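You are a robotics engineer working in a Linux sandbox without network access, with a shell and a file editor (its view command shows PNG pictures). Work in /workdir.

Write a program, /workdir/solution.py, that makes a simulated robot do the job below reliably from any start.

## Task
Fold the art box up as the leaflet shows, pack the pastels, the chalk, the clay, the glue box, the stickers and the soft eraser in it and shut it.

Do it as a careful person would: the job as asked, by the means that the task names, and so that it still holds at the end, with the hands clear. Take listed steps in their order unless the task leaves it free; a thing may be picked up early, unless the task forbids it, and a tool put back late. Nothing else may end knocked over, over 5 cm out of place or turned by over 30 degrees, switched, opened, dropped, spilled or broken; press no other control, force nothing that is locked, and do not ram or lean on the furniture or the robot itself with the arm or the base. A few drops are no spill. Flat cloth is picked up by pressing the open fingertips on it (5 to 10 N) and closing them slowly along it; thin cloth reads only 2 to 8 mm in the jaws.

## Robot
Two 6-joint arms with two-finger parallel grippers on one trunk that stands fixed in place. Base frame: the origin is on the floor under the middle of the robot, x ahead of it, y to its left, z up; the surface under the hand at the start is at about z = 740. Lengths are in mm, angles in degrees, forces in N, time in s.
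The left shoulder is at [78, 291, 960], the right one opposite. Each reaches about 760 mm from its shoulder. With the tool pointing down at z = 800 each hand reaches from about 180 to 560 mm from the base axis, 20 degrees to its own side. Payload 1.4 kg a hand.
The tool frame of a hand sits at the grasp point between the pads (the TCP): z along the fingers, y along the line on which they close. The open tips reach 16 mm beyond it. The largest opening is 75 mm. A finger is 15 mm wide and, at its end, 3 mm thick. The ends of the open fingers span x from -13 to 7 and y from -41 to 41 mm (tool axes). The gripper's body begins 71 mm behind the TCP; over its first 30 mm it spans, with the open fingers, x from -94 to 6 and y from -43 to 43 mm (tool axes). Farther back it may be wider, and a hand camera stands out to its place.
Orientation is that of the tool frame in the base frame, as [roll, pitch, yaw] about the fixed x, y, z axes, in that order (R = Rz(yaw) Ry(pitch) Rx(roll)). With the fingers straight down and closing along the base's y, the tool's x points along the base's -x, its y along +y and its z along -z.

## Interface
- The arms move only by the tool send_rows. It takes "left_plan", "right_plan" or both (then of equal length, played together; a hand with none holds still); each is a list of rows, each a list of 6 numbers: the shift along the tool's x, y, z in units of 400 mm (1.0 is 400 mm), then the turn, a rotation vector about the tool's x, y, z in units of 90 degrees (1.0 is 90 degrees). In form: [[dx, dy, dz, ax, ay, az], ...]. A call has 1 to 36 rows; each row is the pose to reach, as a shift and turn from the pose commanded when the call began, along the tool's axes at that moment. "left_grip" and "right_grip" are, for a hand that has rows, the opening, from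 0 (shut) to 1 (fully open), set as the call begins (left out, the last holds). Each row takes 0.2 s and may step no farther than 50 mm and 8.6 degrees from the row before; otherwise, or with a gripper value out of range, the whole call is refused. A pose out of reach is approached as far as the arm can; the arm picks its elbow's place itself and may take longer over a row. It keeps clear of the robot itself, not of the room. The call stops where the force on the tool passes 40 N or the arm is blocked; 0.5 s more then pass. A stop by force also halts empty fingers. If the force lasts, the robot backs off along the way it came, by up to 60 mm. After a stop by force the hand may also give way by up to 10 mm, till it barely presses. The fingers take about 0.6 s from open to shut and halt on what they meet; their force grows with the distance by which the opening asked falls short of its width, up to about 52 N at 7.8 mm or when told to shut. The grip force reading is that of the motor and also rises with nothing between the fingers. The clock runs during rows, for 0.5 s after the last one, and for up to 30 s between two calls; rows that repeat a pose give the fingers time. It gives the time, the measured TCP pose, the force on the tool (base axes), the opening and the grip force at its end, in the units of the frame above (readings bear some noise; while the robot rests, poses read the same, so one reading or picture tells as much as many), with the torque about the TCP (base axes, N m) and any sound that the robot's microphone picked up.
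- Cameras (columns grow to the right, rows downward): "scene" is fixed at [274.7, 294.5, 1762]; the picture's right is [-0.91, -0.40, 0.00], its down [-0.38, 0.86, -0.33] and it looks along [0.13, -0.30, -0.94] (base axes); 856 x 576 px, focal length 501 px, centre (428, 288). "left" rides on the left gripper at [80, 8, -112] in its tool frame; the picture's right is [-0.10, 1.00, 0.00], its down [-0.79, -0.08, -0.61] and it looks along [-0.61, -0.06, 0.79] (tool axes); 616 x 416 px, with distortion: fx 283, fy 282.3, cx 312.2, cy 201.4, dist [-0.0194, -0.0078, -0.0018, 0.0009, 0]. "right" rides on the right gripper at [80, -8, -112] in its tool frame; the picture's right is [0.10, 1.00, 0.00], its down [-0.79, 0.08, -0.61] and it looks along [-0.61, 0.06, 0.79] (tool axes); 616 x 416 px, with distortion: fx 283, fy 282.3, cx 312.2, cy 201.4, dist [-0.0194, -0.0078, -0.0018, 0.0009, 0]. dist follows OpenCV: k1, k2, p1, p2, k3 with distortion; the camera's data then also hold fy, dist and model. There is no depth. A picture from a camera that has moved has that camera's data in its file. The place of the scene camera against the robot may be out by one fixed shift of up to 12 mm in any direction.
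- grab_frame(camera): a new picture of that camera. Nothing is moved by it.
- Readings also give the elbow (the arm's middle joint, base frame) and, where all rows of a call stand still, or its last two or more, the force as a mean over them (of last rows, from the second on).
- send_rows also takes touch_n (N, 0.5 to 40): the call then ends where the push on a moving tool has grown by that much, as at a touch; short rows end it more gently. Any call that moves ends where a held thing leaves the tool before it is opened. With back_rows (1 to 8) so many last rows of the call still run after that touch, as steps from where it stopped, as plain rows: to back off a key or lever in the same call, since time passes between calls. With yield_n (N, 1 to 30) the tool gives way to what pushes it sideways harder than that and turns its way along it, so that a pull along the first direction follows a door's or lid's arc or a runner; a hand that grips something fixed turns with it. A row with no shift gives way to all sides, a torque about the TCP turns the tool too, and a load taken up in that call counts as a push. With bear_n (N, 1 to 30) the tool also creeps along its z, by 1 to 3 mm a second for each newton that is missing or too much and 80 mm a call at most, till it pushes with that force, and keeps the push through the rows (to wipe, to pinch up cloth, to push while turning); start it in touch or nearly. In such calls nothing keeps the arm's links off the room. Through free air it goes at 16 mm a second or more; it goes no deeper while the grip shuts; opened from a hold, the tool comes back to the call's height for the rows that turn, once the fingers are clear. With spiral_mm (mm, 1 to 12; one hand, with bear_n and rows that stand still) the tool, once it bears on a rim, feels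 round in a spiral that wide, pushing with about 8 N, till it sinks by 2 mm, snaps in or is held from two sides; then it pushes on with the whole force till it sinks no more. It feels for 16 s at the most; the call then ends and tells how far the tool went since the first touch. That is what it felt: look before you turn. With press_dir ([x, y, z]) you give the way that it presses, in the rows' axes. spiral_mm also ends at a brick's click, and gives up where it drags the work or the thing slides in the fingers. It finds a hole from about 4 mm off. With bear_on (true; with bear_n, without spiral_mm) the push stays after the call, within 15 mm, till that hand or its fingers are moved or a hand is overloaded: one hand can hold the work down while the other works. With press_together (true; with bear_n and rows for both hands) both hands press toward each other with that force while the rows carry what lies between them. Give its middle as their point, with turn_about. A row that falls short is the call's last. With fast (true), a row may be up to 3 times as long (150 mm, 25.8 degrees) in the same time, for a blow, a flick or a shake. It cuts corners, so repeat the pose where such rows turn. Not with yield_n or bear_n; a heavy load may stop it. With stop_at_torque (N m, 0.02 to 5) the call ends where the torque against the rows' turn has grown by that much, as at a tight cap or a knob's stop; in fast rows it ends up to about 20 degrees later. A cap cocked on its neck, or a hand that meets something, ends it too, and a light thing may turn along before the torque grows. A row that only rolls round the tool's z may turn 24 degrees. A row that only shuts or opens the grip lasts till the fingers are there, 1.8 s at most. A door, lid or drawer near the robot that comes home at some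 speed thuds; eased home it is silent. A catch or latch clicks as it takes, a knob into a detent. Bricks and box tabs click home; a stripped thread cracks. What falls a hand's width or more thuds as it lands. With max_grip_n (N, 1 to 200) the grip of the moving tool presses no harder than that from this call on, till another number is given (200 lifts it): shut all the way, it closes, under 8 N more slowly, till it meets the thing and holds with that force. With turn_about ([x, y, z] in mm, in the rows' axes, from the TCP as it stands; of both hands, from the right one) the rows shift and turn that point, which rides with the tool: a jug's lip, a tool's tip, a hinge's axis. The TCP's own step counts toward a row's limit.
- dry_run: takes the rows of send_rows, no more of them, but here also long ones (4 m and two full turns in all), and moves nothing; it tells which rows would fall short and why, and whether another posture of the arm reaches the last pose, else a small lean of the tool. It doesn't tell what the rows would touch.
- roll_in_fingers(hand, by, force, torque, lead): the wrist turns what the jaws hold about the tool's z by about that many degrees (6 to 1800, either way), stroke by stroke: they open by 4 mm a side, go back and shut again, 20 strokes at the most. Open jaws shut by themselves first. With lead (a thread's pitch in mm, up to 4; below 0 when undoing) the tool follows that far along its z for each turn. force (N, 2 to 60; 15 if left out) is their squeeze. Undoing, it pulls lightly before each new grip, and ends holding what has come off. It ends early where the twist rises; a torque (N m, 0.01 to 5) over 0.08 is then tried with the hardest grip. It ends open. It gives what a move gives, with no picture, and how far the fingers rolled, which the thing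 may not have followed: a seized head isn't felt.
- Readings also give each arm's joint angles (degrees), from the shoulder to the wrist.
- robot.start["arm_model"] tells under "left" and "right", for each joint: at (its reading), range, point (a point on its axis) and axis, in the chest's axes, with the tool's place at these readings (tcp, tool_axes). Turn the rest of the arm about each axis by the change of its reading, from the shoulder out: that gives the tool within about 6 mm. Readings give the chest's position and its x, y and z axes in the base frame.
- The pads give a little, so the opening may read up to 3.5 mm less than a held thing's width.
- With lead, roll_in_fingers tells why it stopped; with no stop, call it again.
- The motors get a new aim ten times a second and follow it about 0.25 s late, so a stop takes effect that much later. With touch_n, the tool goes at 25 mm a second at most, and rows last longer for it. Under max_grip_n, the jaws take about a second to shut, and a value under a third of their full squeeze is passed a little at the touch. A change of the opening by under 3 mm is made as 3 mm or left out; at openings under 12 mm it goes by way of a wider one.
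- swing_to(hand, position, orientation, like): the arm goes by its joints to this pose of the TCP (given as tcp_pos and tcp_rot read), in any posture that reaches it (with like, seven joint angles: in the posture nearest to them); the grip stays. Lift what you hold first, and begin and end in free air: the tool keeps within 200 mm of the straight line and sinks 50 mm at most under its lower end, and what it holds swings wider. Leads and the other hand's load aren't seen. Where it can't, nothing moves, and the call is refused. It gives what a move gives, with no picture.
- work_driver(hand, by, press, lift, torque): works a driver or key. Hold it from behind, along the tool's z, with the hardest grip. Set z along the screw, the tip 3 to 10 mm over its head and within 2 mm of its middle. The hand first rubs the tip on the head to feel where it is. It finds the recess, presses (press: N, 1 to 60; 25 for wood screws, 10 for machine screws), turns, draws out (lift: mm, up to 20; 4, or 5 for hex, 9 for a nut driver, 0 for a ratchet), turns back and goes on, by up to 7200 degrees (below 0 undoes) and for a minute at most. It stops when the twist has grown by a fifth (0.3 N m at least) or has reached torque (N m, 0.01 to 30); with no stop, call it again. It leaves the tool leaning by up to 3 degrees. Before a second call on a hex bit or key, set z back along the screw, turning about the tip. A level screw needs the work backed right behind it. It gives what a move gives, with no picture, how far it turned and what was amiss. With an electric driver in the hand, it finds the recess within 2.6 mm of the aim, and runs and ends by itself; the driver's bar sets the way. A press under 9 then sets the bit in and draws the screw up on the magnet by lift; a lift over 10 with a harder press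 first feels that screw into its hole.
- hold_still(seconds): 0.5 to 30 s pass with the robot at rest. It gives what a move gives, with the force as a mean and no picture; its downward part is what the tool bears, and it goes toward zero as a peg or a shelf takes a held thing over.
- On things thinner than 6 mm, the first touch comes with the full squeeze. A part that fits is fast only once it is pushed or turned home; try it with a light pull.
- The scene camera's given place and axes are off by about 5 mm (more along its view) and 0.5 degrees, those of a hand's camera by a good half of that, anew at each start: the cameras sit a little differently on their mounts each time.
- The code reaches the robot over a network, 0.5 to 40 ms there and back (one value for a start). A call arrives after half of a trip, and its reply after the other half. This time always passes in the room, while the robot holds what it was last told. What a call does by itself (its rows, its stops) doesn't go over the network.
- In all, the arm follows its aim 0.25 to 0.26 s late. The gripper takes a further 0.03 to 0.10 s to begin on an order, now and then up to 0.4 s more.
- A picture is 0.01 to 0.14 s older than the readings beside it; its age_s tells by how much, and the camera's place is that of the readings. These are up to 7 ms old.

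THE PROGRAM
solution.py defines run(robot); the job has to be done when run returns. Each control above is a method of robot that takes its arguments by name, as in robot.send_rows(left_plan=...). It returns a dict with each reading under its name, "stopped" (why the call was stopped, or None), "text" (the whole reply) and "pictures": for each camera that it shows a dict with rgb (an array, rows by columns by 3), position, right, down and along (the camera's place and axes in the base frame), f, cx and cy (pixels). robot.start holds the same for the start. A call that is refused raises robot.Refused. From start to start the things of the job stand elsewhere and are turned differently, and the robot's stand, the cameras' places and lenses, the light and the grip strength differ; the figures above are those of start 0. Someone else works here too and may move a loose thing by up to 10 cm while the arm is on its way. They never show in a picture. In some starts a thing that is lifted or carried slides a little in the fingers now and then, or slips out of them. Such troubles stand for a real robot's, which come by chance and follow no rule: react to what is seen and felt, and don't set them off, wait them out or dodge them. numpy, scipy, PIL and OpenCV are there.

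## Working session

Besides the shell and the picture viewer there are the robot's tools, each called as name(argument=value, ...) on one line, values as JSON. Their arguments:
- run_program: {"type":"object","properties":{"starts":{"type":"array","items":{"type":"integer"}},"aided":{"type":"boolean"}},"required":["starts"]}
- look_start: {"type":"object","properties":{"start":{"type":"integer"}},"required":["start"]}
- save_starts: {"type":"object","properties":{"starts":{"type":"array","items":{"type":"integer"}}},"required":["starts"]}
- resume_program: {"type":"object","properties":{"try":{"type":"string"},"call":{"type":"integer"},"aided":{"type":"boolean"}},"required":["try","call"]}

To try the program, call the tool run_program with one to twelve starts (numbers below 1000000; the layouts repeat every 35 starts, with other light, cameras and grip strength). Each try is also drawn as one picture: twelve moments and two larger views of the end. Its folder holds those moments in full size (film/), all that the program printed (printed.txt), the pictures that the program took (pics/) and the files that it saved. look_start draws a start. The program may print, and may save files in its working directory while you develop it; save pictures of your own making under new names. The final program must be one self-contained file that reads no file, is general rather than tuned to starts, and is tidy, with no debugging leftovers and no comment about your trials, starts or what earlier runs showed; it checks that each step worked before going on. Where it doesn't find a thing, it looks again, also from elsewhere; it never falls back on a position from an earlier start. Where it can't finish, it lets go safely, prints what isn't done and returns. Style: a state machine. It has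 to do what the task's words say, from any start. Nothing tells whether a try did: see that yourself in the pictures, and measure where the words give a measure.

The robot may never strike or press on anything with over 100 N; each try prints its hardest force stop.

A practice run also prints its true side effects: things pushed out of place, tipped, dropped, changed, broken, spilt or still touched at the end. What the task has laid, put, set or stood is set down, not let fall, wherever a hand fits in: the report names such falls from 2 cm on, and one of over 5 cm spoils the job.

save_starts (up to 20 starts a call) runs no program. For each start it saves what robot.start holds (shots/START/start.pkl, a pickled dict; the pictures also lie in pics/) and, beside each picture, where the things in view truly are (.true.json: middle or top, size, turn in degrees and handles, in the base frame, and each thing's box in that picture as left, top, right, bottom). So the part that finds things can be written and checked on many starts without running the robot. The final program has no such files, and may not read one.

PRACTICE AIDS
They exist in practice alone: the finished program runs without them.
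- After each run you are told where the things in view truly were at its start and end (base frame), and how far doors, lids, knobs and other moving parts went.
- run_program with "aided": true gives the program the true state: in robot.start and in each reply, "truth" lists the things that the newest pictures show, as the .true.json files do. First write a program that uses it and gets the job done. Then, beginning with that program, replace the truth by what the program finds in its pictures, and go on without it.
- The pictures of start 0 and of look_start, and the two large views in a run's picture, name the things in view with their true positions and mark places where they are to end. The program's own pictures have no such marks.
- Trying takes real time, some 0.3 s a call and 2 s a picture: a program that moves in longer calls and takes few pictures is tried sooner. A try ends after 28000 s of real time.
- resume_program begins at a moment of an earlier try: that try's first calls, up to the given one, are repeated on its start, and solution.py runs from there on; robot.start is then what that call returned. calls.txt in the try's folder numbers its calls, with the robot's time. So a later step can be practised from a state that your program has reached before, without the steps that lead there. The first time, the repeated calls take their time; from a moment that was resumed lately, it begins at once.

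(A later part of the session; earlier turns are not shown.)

```bash
cd /workdir; sed -n 1,477p src/k_job.py
```

```text
# ---------------------------------------------------------------- the job

WORK_PLACE, PACKING_PLACE = on_table(408, -50, -20), on_table(380, -20, 10)  # where both arms reach best
NEARLY = np.array([30, 7])  # how near the blank has to be drawn to a place

# what each thing is to lie on, or where it is to lie in the box (x, y, yaw)
PACKING = {'pastels': (-35, 30, 0), 'chalk': 'pastels', 'clay': (-35, -35, 0), 'glue box': (49, 0, 90),
           'stickers': 'glue box', 'soft eraser': 'clay'}

SIDES = dict(near=(0, 110), far=(0, 110))
FRONT_EARS = dict(far_front_ear=(-60, 120), near_front_ear=(-60, 120))
BACK_EARS = dict(near_back_ear=(-60, 120), far_back_ear=(-60, 120))
FRONT = dict(front=(0, 95), top=(0, 90), inner=(0, 100))
LID = dict(back=(0, 92), lid=(0, 95), flap=(-10, 110), near_wing=(0, 110), far_wing=(0, 110))

# For each state: how often it may be entered, the state to go on with after trouble in it, the creases that
# have to be measured again then, and what is left undone if the job ends in it.
State = namedtuple('State', 'patience fallback creases undone')
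UNFOLDED, UNSHUT = 'the box is not folded up, nothing is packed and it is not shut', 'the box is not shut'
STATES = {
    'survey': State(4, 'survey', {}, UNFOLDED),
    'plan_work': State(5, 'plan_work', {}, UNFOLDED),
    'drag_blank': State(14, 'plan_work', {}, UNFOLDED),
    'hook_side': State(5, 'drag_blank', SIDES, UNFOLDED),
    'carry_blank': State(5, 'drag_blank', SIDES, UNFOLDED),
    'raise_sides': State(10, 'raise_sides', SIDES, UNFOLDED),
    'front_ears': State(16, 'front_ears', FRONT_EARS, UNFOLDED),
    'raise_front': State(6, 'front_ears', {'front': (0, 80), **FRONT_EARS}, UNFOLDED),
    'roll_front': State(4, 'roll_front', FRONT, UNFOLDED),
    'lock_front': State(4, 'roll_front', FRONT, UNFOLDED),
    'back_ears': State(10, 'back_ears', BACK_EARS, UNFOLDED),
    'raise_lid': State(4, 'raise_lid', LID, UNFOLDED),
    'fold_wings': State(20, 'fold_wings', LID, UNFOLDED),
    'fold_flap': State(8, 'fold_flap', LID, UNFOLDED),
    'set_box': State(9, 'set_box', LID, UNSHUT),
    'pack': State(28, 'pack', {}, UNSHUT),
    'lower_lid': State(6, 'fold_wings', LID, UNSHUT),
    'tuck_flap': State(4, 'check_lid', LID, UNSHUT),
    'press_lid': State(4, 'check_lid', LID, UNSHUT),
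    'check_lid': State(10, 'check_lid', LID, UNSHUT),
    'recover': State(20, None, {}, None),
}


class Job(Mover):
    """The job as a state machine: each state is a method that gives the name of the next."""
    stops = None  # the places to which the blank is still to be drawn; it is hooked at the last
    place = along = None  # where the tray is made, and where its front wall is hooked
    box_set = False  # whether the box is in its best place for the things as they lie
    filled = False  # whether all things are packed
    closing = None  # the left hand's path for shutting the lid

    def __init__(self, robot):
        super().__init__(robot)
        self.visits, self.working = Counter(), 'survey'

    def step(self, state):
        """Runs a state and gives the next one, or None at the end."""
        self.visits[state] += 1
        self.working = self.working if state == 'recover' else state
        if self.visits[state] > STATES[state].patience:
            return self.give_up()
        try:
            return getattr(self, state)()
        except Exception as trouble:
            print(f'{state}: {trouble}')
            return 'recover'

    def free_hands(self):
        self.hold, self.pressing = None, False
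        loads = [self.let_go(arm) for arm in (self.right, self.left)]
        for arm in (self.right, self.left, self.right):
            with contextlib.suppress(NoWay):
                self.rest(arm)
        return [load.name for load in loads if load]

    def recover(self):
        """Frees the hands after trouble and looks how things stand."""
        state, dropped = STATES[self.working], self.free_hands()
        if self.working == 'survey':
            self.reset(1)
            return 'survey'
        try:
            self.look(2.5 * ON_TABLE, **state.creases)
        except Lost:
            self.seek_box()
            self.look(2.5 * ON_TABLE, **state.creases)
        if state.creases:
            self.inspect(self.left if self.locked else self.right, **state.creases)
        for name in dropped:
            self.find_again(name, looks=2)
        return state.fallback

    def give_up(self):
            self.free_hands()
        print(f'Not done: {STATES[self.working].undone}.')
        if STATES[self.working].undone == UNSHUT and self.unpacked():
            print(f'Not packed: {", ".join(self.unpacked())}.')

    def in_the_way(self, floors, margin=14):
        """The things that the box would meet in these places."""
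        rim = rim_of(placed(self.box))[::3]
        rim = np.vstack([app(floor, rim) for floor in floors])
        return [name for name in THINGS if name in self.blocks and self.blocks[name].room(rim, 0).min() < margin]

    def passing(self, stops):
        """The places through which the blank passes on its way by some stops."""
        return [blend(a, b, part) for a, b in zip([self.box.floor] + stops, stops) for part in np.linspace(0, 1, 7)[1:]]

    def can_drag(self, stops):
        there = copy.copy(self)
        with contextlib.suppress(NoWay):
            for stop in stops:
                for _ in range(3):
                    if (gap(there.box.floor, stop) > NEARLY).any():
                        there.box = there.box.but(there.plan_drag(stop)[0][-1])
            return (gap(there.box.floor, stops[-1]) <= NEARLY).all()
        return False

    def plan_stops(self, start):
        """The stops on the blank's way to where it is hooked, with a detour if that spares moving a thing."""
        here, rim = self.box.floor, rim_of(placed(self.box))[::3]
        detours = [pose(blend(here, start, 0.5)[:3, 3] + [x, y, 0], blend(here, start, turn)[:3, :3])
                   for x, y in itertools.product(range(-100, 101, 25), range(-120, 121, 40)) for turn in (0.25, 0.5, 0.75, 1)]
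        detours = [T for T in detours if self.table.depth(app(T, [0, 50, 0])) > 50 and self.table.room(app(T, rim), 0).min() > 10]

        def cost(stops):
            met = [self.blocks[name] for margin in (5, 22) for name in self.in_the_way(self.passing(stops), margin)]
            bother = sum(60 + min(stretch(arm, block.pose[:3, 3]) for arm in (self.left, self.right)) for block in met)
            return bother + sum(120 + gap(a, b) @ [1, 3] for a, b in zip([here] + stops, stops))

        routes = sorted([[start]] + [[T, start] for T in detours], key=cost)
        return next((stops for stops in routes[:8] if len(stops) == 1 or self.can_drag(stops)), [start])

    def work_places(self, along):
        """The places (worth, pose, things in the way, along) for making the tray, with its front hooked at along."""
        table, choices = self.table, tray_ways(along)
        places = np.array([on_table(*p) for p in itertools.product(range(370, 476, 15), range(-194, 63, 16), range(-40, 1, 5))])
        slack = self.left.solve(places[:, None] @ np.array(carry_path(np.eye(4), np.eye(4))))[1].min(1)
        for ways in choices:
            places, slack = places[slack > 2], slack[slack > 2]
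            slack = np.minimum(slack, np.max([self.right.solve(places[:, None] @ poses_of(way.path))[1].min(1) for way in ways], 0))
        rim = rim_of(placed(self.box))[::3]
        for place, worth in zip(places[slack > 2], np.minimum(slack[slack > 2], 7)):
            dragged = np.vstack([app(blend(self.box.floor, place, part), rim) for part in (0.25, 0.5, 0.75, 1)])
            room = min(table.room(dragged[-len(rim):], -10).min(),
                       table.depth(app(place, [(-10, -87, 0), (-10, 87, 0), (along - 20, -215, 0)])).min())
            overhang = max(-table.depth(app(place, [(-101, -87, 0), (-101, 87, 0)])).min(), 0)
            if room > 12:
                rooms = {name: block.room(dragged, 0).min() for name, block in self.blocks.items() if name in THINGS}
                crowded = {name for name in rooms if rooms[name] < 22}.union(self.cramping(place, along))
                room = min([room, 36] + [rooms[name] for name in rooms if name not in crowded])
                tight = max(270 - app(place, [-101, -87, 0])[0], 0) + max(45 - table.depth(app(place, [0, 84, 0])), 0) / 2
                worth += room / 6 - overhang / 10 - tight / 2 - along / 30 - gap(place, WORK_PLACE) @ [0.04, 0.2] - 4 * len(crowded)
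                yield worth, place, crowded, along

    def cramping(self, place, along):
        """The things that would be in the right hand's way as it makes the tray at a place."""
        low = low_sweep(along)
        return [name for name in THINGS if name in self.blocks and self.blocks[name].room(app(place, low[:, :3]), low[:, 3]).min() < 14]

    def plan_work(self):
        """Chooses where the blank is to be hooked and where the tray is to be made, and clears that place."""
        for arm in (self.left, self.right):
            self.rest(arm)
            self.grip(arm, OPEN)
        places = sorted((option for along in FRONT_HOOKS for option in self.work_places(along)), key=lambda option: -option[0])
        for _, self.place, crowded, self.along in places[:120]:
            cleared = copy.copy(self)
            cleared.box = self.box.but(self.place)
            cleared.blocks = {name: block for name, block in self.blocks.items() if name not in crowded}
            if all(cleared.best_way(self.right, ways) for ways in tray_ways(self.along)[::-1]):
                starts = [(shift, pose(shift * self.table.pose[:3, 0]) @ self.place) for shift in range(-36, 49, 12)]
                ease, start = max(((cleared.hooking(start, 23) - abs(shift) / 8, start) for shift, start in starts), key=lambda pair: pair[0])
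                if ease > -np.inf:
                    self.stops = self.plan_stops(start)
                    names = [name for name in THINGS if name in self.in_the_way(self.passing(self.stops), 22) + self.cramping(self.place, self.along)]
                    self.log('work', self.place[:2, 3], round(yaw_of(self.place)), [(*T[:2, 3].round().astype(int).tolist(), round(yaw_of(T))) for T in self.stops], crowded, names, self.along)
                    self.clear_away(names)
                    return 'drag_blank'
        raise Trouble('there is no room to fold the box')

    def clear_away(self, names, floors=()):
        """Puts things aside, out of the box's way through these places and to its work place."""
        floors = [self.box.floor, *floors, *self.passing(self.stops), self.place, self.place @ pose([0, -70, 0])]
        boxes = [self.box.but(floor) for floor in floors]
        while names:
            name, *names = sorted(names, key=lambda name: not self.plan_move(name, self.free_spots(name, boxes)))
            self.park(name, boxes)

    def off_edge(self, point, margin):
        """Whether a fingertip that hooks card at a point comes down well on the table or else well beside it."""
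        return abs(self.table.depth(point) - 5) > margin

    def hooking(self, floor, margin):
        """How easily the hands can take the blank up at a place and carry it to the work place; -inf if not at all."""
        there = copy.copy(self)
        there.box = self.box.but(floor)
        if (self.off_edge(app(floor, SIDE_EDGE[:3, 3]), margin) and there.room_for(there.box) > -8
                and there.margin(self.left, carry_path(floor, self.place), 20, skip=[*PANELS, 'partner']).min() > 2):
            return (there.best_way(self.right, far_press_ways()) or [-np.inf])[0]
        return -np.inf

    def creased(self):
        """Whether both sides stand far enough off the table for a finger to raise them."""
        return self.box.angles['far'] > 8 and self.box.angles['near'] > 40

    def drag_blank(self):
        """Draws the flat blank to where it is to be hooked."""
        for arm in (self.left, self.right):
            self.rest(arm)
        self.look(2.5 * ON_TABLE)
        if self.creased():
            return 'raise_sides'
        if (gap(self.box.floor, self.stops[-1]) < NEARLY).all() and self.hooking(self.box.floor, 11) > -np.inf:
            self.stops = self.stops[-1:]
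            return 'hook_side'
        if len(self.stops) > 1 and (gap(self.box.floor, self.stops[0]) < NEARLY).all():
            self.stops.pop(0)
        floors, poses = self.plan_drag(self.stops[0])
        self.log('drag', len(floors), len(poses), floors[-1][:2, 3].round(), round(yaw_of(floors[-1])))
        if self.in_the_way(floors[1:], 5):
            self.clear_away(self.in_the_way(floors[1:], 5), floors)
        else:
            self.drag_box(floors, poses, min(7 + self.visits['drag_blank'], 12))
        return 'drag_blank'

    def hook_side(self):
        """The right hand holds the far side down; the left turns the blank up by the near side, which creases both."""
        left, right = self.left, self.right
        self.hold_down(right, self.choose(right, far_press_ways()).path, 0)
        if self.box.angles['near'] < 50:
            self.hook(left, SIDE_HOOK)
            self.go({left: left.pose @ CENTRING}, {left: 0}, stride=5, wait=4, max_grip_n=200)
        else:
            self.slip_over(left, self.box['near'] @ SIDE_GRIP)
            self.grip(left, 0, max_grip_n=200)
            self.follow(left, [Box(about_far(turn), {'near': angle})['near'] @ SIDE_GRIP for turn, angle in ((10, 48), (23, 26))], stride=10)
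        self.rep('side', left)
        if left.opening < 1:
            raise Trouble('the near side is not in the jaws')
        grip = inv(self.box.floor) @ left.pose
        self.follow(left, [turned_up(grip, turn) for turn in (7, 14, 21, 27)], wait=1)
        self.follow(left, [turned_up(grip, turn) for turn in (21, 14, 9)])
        self.lift_off(right, 30)
        flat = self.box.but(far=22, near=25)
        self.box = flat.but(flat.floor @ about_far(30))
        self.rest(right)
        self.box = flat
        return 'carry_blank'

    def carry_blank(self):
        """Sets the blank down in its place and folds the near side over."""
        left, ends = self.left, (self.box.floor, self.place @ pose([-9, 0, 0]))
        path = carry_path(*ends)
        self.go({left: path[0]})
        self.go({left: path[1:5] + [up(path[5], 20)]}, turn=5)
        self.go({left: path[5]}, stride=4, wait=1)
        self.rep('landed', left)
        path = carry_path(*ends, np.clip(left.pose[2, 3] - path[5][2, 3] - 4, 0, 15))
        self.go({left: path[6:9]}, wait=1)
        self.go({left: path[9:-1]}, wait=1)
        self.grip(left, 30, 4)
        self.box = self.box.but(self.place, near=60, far=18)
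        self.go({left: path[-1]})
        self.approach(left, FLOOR_PRESS, OPEN)
        self.inspect(self.right, 2.5 * ON_TABLE, near=(30, 90), far=(0, 40))
        return 'raise_sides' if self.creased() else 'drag_blank'

    def hold_tray(self):
        """Holds the floor down, after putting aside any thing that has been moved into the way."""
        names = list(self.strays.intersection(self.cramping(self.place, self.along) + self.in_the_way([self.place], 10)))
        self.strays = frozenset()
        if names:
            self.free_hands()
            self.clear_away(names)
        self.hold_floor(self.place)

    def raise_sides(self):
        self.hold_tray()
        side = next((side for side in ('far', 'near') if self.box.angles[side] < 80), None)
        if side is None:
            return 'front_ears'
        way, back = side_push_paths(self.box, side)
        self.approach(self.right, way, 40)
        self.follow(self.right, way[1], wait=1)
        self.follow(self.right, way[2:], stride=8, wait=2)
        self.follow(self.right, back, stride=8)
        self.box = self.box.but(**{side: 89, side + '_front_ear': -38, side + '_back_ear': -38})
        self.inspect(self.right, **{side: (20, 110), side + '_front_ear': (-60, 10)})
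        return 'raise_sides'

    def front_ears(self):
        self.hold_tray()
        ear = next((ear for ear in ('far_front_ear', 'near_front_ear') if self.box.angles[ear] < 72), None)
        if ear is None:
            return 'raise_front'
        self.fold(self.right, ear, ear_ways(self.box, ear), dwell=30)
        self.inspect(self.right, **{ear: (-40, 120)})
        return 'front_ears'

    def raise_front(self):
        self.hold_tray()
        paths = [front_hook_path(along) for along in sorted((-30, *FRONT_HOOKS), key=lambda along: abs(along - self.along))
                 if self.off_edge(app(self.box.floor, [along - 5, -203, 0]), 12)]
        paths = [path for path in paths if self.margin(self.right, self.box.floor @ poses_of(path), HOOK_OPENING).min() > 0]
        path = paths[(self.visits['raise_front'] - 1) % len(paths)] if paths else front_hook_path(self.along)
        self.hook(self.right, path)
        self.follow(self.right, [pose(shift) @ path[-1].pose for shift in ([0, -25, 0], [0, -50, 40])], stride=10)
        self.box = self.box.but(front=44)
        self.inspect(self.right, front=(0, 80))
        return 'roll_front' if self.box.angles['front'] > 25 else 'raise_front'

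    def roll_front(self):
        self.hold_tray()
        right, paths = self.right, roll_paths(self.box)
        self.approach(right, paths[0][0], 60)
        self.follow(right, paths[0][0][1])
        self.follow(right, paths[0][0][2:], stride=10)
        for path, opening in paths[1:]:
            self.follow(right, path, opening, stride=8)
        return 'lock_front'

    def press_wall(self, y, force):
        """Presses on top of the doubled wall with the shut fingers."""
        self.follow(self.right, clamp_step(-10, y=y), 0, wait=3)
        self.follow(self.right, [clamp_step(-2, 0, push, y) for push in (4, force)], stride=8, wait=2)
        self.rep('pressed', self.right)
        self.follow(self.right, [clamp_step(-2, y=y), clamp_step(-10, y=y)])

    def lock_front(self):
        """Squeezes the inner wall upright, so that its tabs find their slots, and presses them home.

        They click a little before they are right down, so a second press comes over the inner wall itself.
        """
        right, self.heard = self.right, ''
        self.follow(right, [clamp_step(29, -13, 3, -78), clamp_step(29, -5, 3, -81)], 0, turn=2, wait=2, max_grip_n=200)
        if not 6 < right.opening < 14:
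            raise Trouble('the inner wall has not rolled over')
        self.follow(right, clamp_step(29), 0, turn=3, wait=4, max_grip_n=6)
        self.follow(right, clamp_step(36, 0, 14), stride=6, wait=1)
        self.rep('slid', right)
        y = app(inv(self.box.floor) @ right.pose, TIP)[1] + 1
        self.follow(right, clamp_step(36, 0, 8), 16, wait=4, max_grip_n=200)
        self.follow(right, [clamp_step(30, y=y - 1), clamp_step(-12, y=y)], wait=1)
        self.press_wall(y, 25)
        self.press_wall(y + 4, 25)
        if self.heard.count('click') < 2:
            self.press_wall(y + 4, 32)
        self.follow(right, clamp_step(-50, y=y + 4))
        self.box = self.box.but(front=90, top=90, inner=90, near=90, far=90, near_front_ear=90, far_front_ear=90)
        if 'click' not in self.heard:
            raise Trouble('the tabs have not clicked home')
        self.locked = True
        return 'back_ears'

    def back_ears(self):
        self.hold_front()
        ear = next((ear for ear in ('near_back_ear', 'far_back_ear') if self.box.angles[ear] < 75), None)
        if ear is None:
            return 'raise_lid'
        self.sweep(self.left, self.choose(self.left, sweep_ways(self.box, ear)))
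        self.box = self.box.but(**{ear: 92})
        self.inspect(self.left, **{ear: (-40, 120)})
        return 'back_ears'

    def raise_lid(self):
        """Creases the back wall; the box is tilted for that if the flap lies on the table."""
        self.hold_front()
        box = placed(self.box)
        start = box if box.angles['flap'] > 40 else box.but(tilted(box.floor, 14), back=-3)
        courses = [(-abs(flap) / 10, course(start, dict(back=92, flap=flap), dict(back=30, flap=0), box.floor))
                   for flap in (0, -10, 10)]
        self.fold(self.left, 'flap', [fold_way('flap', grip, *c) for grip in FLAP_GRIPS for c in courses])
        self.inspect(self.left, back=(0, 60))
        return 'fold_wings' if self.box.angles['back'] > 15 else 'raise_lid'

    def fold_wings(self):
        self.hold_front()
        wing = next((wing for wing in ('near_wing', 'far_wing') if self.box.angles[wing] < 81), None)
        if wing is None:
            return 'fold_flap'
        box, way = placed(self.box), 1 if wing == 'far_wing' else -1
        grips = [pinch(36, 48 * way, slant * way, camera) for slant in (45, 60, 80) for camera in (1, -1)]
        courses = [(end / 10 - 6 * (end < 157) - abs(last - 40) / 10,
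                    course(box, {'back': last, 'flap': -12 * (end > 150), wing: end}, {'back': 30, 'flap': 0, wing: let_go_at(end)}))
                   for last in (25, 47, 70) for end in ((157, 110, 90) if box.angles[wing] < 40 else (157, 152))]
        self.fold(self.left, wing, [fold_way(wing, grip, *c) for grip in grips for c in courses], dwell=30)
        self.inspect(self.left, back=(0, 60), **{wing: (0, 110)})
        return 'fold_wings'

    def fold_flap(self):
        self.hold_front()
        courses = [((end - 150) / 3 + last / 10, course(placed(self.box), dict(back=last, flap=end), dict(back=30, flap=let_go_at(end))))
                   for end in (150, 140, 130, 120) for last in (10, 20, 35)]
        self.fold(self.left, 'flap', [fold_way('flap', grip, *c) for grip in FLAP_GRIPS for c in courses])
        self.inspect(self.left, back=(0, 60), flap=(0, 110))
        return 'set_box' if self.box.angles['flap'] > 55 else 'fold_flap'

    def set_box(self):
        """Slides the box, with what is in it, to where both hands reach into it and it can be shut."""
        if self.filled:
            return 'lower_lid'
        self.rest(self.left)
        self.hold_front()
        back = inv(self.box.floor)
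        contents = {name: self.blocks.pop(name) for name in THINGS if name in self.blocks and self.box.holds(self.blocks[name])}
        try:
            self.choose(self.left, closing_ways(self.box), PACKING_PLACE)
        finally:
            self.blocks.update({name: Block(self.box.floor @ back @ block.pose, block.size) for name, block in contents.items()})
        self.box_set = True
        return 'pack'

    def slots(self, name, spare=False):
        """The places (worth, pose) in the box for a thing: its own, or else (and with spare) any that is free."""
        block, slot, floor = self.blocks[name], PACKING[name], self.box.floor @ pose([0, 0, CARD / 2])
        others = {key: other for key, other in self.blocks.items() if key != name and key in THINGS}
        tops = {key: other.pose @ pose([0, 0, other.size[2] / 2]) for key, other in others.items()
                if self.packed(key) and lies_flat(other, self.things(but=key))}
        own = [tops[slot]] if slot in tops else [] if slot in THINGS else [floor @ pose([*slot[:2], 0], Rz(slot[2]))]
        grid = itertools.product(range(-70, 71, 10), range(-50, 61, 10), (0, 90))
        anywhere = [*tops.values(), *(floor @ pose([x, y, 0], Rz(yaw)) for x, y, yaw in grid)]
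        for bases, clearance in (([] if spare else own, 3), (anywhere, 12), (anywhere, 3)):
            laid = [Block(base @ pose([0, 0, block.size[2] / 2]), block.size) for base in bases]
            free = [spot.pose for spot in laid if self.inside(spot, 4) and all(
                other.room(spot.outline(), 0).min() > (3 if other.top() < spot.bottom() + 2 else clearance) for other in others.values())]
            if free:
                break
        return [(-sum(gap(T, base)[0] for base in own) / 10, T @ pose(R=Rz(yaw)))
                for T in free[::len(free) // 30 + 1] for yaw in range(0, 360, 90 if name == 'stickers' else 180)]

    def inside(self, block, margin=0):
        """Whether a thing lies in the box, under its rim and clear of where the wings and the flap go.

        With a margin it is clear of the back ears, too.
        """
        corners = app(inv(self.box.floor), block.corners())
        return ((corners > [margin - 94, margin - 74, -5]) & (corners < [94 - margin, 87 - 3 * margin, 49])).all()

    def packed(self, name):
        """Whether a thing is in the box; one that lies aslant has to be well down in it."""
        block = self.blocks.get(name)
        return block is not None and self.inside(block) and (lies_flat(block, self.things(but=name)) or block.top() < TABLE + 36)

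    def unpacked(self):
        return [] if self.filled else [name for name in PACKING if not self.packed(name)]

    def pack(self):
        """Packs one thing: if there is one, one that can be picked up as it lies."""
        self.release_front()
        self.look()
        for name in THINGS.keys() - self.blocks.keys():
            with contextlib.suppress(Trouble):
                self.find_again(name)
        names = [name for name in self.unpacked() if name in self.blocks]
        if not self.unpacked():
            self.filled, self.blocks = True, {'table': self.table}
            return 'lower_lid'
        if not names:
            return self.give_up()
        ready = [name for name in names if PACKING[name] not in names]
        options = [(name, self.slots(name)) for name in ready]
        if not any(self.plan_move(*option) for option in options):
            if not self.box_set and self.visits['set_box'] < 5 and any(map(self.can_lift, ready)):
                return 'set_box'
            options += [(name, self.slots(name, spare=True)) for name in ready]
        self.box_set = False
        for name, slots in sorted(options, key=lambda option: not self.plan_move(*option)):
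            if self.move_thing(name, slots):
                return 'pack'
        self.park(names[self.visits['pack'] % len(names)], [self.box, self.box.but(PACKING_PLACE)])
        return 'pack'
```

```bash
cd /workdir; sed -n 50,106p runs/096_start3018/log.txt | cut -c1-260
```

```text
  evidence [[62.0, 78.0], [32.0, 51.0]]
== raise_sides at call 174, 323 s, cpu 0.6
== front_ears at call 174, 323 s, cpu 0.0
plan 12
  grip: r tip [ 130.8 -111.5   36.6] err [2.  5.1 3.4] [ 0.8 -0.5 -0.2] F [1.1 0.9 0.1] w 2.0
  bent: r tip [ 83.1 -48.   36.2] err [ 5.5 -0.4  2.6] [-0.6 -1.6  0.2] F [0.9 0.1 1.1] w 2.0
SNAP 8 far_front_ear 0.76 [384. -51.] -24 err [-1.8  0.6  0. ] tilt 0 ffe=86
  evidence [[47.0, 53.0]]
== front_ears at call 187, 348 s, cpu 0.7
plan -28 (array([398., -51.]), -24)
  OFF left [55.9 10.7] call 191 [ 27.8  46.   94.9  27.7  54.1 -76.5] [ 26.8  50.6  95.7  21.1  63.8 -80.5]
  OFF left [105.9  16.6] call 192 [ 28.2  45.4  96.7  26.6  54.2 -76.2] [ 28.3  52.8 101.1  29.2  63.9 -78.2]
SNAP 9 look 0.80 [385. -51.] -24 err [-0.9  0.8  0.1] tilt 0 
plan -28 (array([392., -51.]), -24)
  OFF left [58.6 11.7] call 196 [ 27.5  47.3  92.5  30.3  53.5 -76.8] [ 26.4  51.8  93.4  22.4  63.7 -81. ]
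  OFF left [103.8  16.2] call 197 [ 27.9  46.4  95.   28.3  53.5 -76.3] [ 27.9  54.   98.9  30.5  63.9 -78.7]
SNAP 10 look 0.80 [386. -50.] -24 err [-0.8  1.1  0.1] tilt 0 near=92/89
plan -27 (array([393., -50.]), -24)
  OFF left [61.9 12.6] call 201 [ 27.3  48.5  90.4  32.5  53.  -76.8] [ 25.9  53.   91.1  23.7  63.6 -81.4]
  OFF left [101.6  15.8] call 202 [ 27.5  47.6  92.9  30.6  52.9 -76.5] [ 27.5  55.2  96.7  31.8  63.8 -79.2]
SNAP 11 look 0.79 [386. -51.] -24 err [-0.8  0.5  0. ] tilt 0 near=92/89
plan -27 (array([393., -51.]), -24)
  OFF left [65.1 13.6] call 206 [ 27.   49.8  88.1  34.9  52.5 -77.2] [ 25.5  54.3  88.8  25.1  63.5 -81.9]
  OFF left [100.1  15.3] call 207 [ 27.1  48.8  90.8  32.8  52.4 -76.9] [ 27.1  56.5  94.4  33.1  63.7 -79.7]
SNAP 12 look 0.80 [387. -51.] -24 err [-0.9  0.6  0.2] tilt 0 near=92/89
PRINT front_ears: the left hand cannot reach its work
== recover at call 207, 395 s, cpu 6.8
SNAP 13 far_front_ear near_front_ear 0.85 [387. -52.] -24 err [-0.5 -0.2 -0.4] tilt 0 ffe=86 nfe=-39
SNAP 14 far_front_ear near_front_ear 0.84 [387. -52.] -24 err [-0.1 -0.   0.2] tilt 0 near=92/89 ffe=85 nfe=-37/-40
  evidence [[36.0, 39.0], [48.0, 70.0]]
== front_ears at call 219, 410 s, cpu 1.1
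plan -21
  CLOSE right 0 [-126.6 -117.4   34.2]
  grip: r tip [-119.2 -119.4   38.7] err [1.1 2.  4.8] [ 0.6 -0.2 -0.7] F [-0.9  0.5  1.7] w 2.0
  bent: r tip [-54.3 -72.6  37.7] err [3.9 3.2 5.5] [ 0.8 -1.5 -0.4] F [-1.1  1.6  3.1] w 2.0
SNAP 15 near_front_ear 0.80 [385. -51.] -24 err [-1.8  0.1 -0. ] tilt 0 nfe=50
  evidence [[43.0, 53.0]]
== front_ears at call 234, 439 s, cpu 0.8
plan -2 (array([399., -51.]), -24)
  OFF left [53.6  9.2] call 238 [ 28.2  46.2  93.9  29.9  54.8 -81.1] [ 27.1  50.8  95.1  23.2  63.  -84.9]
  OFF left [105.2  16.4] call 239 [ 28.5  45.4  96.2  28.3  54.5 -81. ] [ 28.7  52.9 100.5  31.1  63.3 -82.7]
SNAP 16 look 0.79 [386. -51.] -24 err [-0.8  0.4 -0.1] tilt 0 
plan -1 (array([400., -51.]), -24)
  OFF left [59.  11.9] call 243 [ 27.4  48.9  89.3  34.9  52.9 -81.6] [ 26.2  53.2  90.5  25.9  62.8 -85.9]
  OFF left [100.6  15.1] call 244 [ 27.6  48.1  91.4  33.5  52.8 -81.6] [ 27.8  55.3  96.   33.6  63.2 -83.7]
SNAP 17 look 0.79 [387. -51.] -24 err [-1.   0.5 -0.1] tilt 0 
plan 2 (array([387., -63.]), -24)
  OFF left [45.8  3.9] call 248 [ 29.4  48.4  89.5  34.1  54.7 -80.1] [ 31.5  53.6  91.   27.3  56.1 -82. ]
  OFF left [100.3  14.1] call 249 [ 29.   48.3  90.5  33.5  54.9 -79.7] [ 29.2  56.3  94.5  33.8  63.4 -82.1]
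SNAP 18 look 0.79 [386. -56.] -24 err [-1.1 -0.3 -0. ] tilt 0 
plan -1 (array([400., -56.]), -24)
  OFF left [63.4 12.9] call 253 [ 27.9  52.1  83.   40.3  53.2 -81.2] [ 26.7  56.7  84.1  28.9  63.  -85.3]
  OFF left [97.9 13.7] call 254 [ 28.2  51.   85.9  37.9  53.2 -80.3] [ 28.3  58.8  89.8  36.5  63.3 -83.1]
SNAP 19 look 0.80 [389. -56.] -24 err [-0.8  0.4 -0.1] tilt 0 
PRINT front_ears: the left hand cannot reach its work
== recover at call 254, 483 s, cpu 4.4
SNAP 20 far_front_ear near_front_ear 0.87 [389. -57.] -24 err [-1.1 -0.3 -0.4] tilt 0 ffe=86 nfe=50
```

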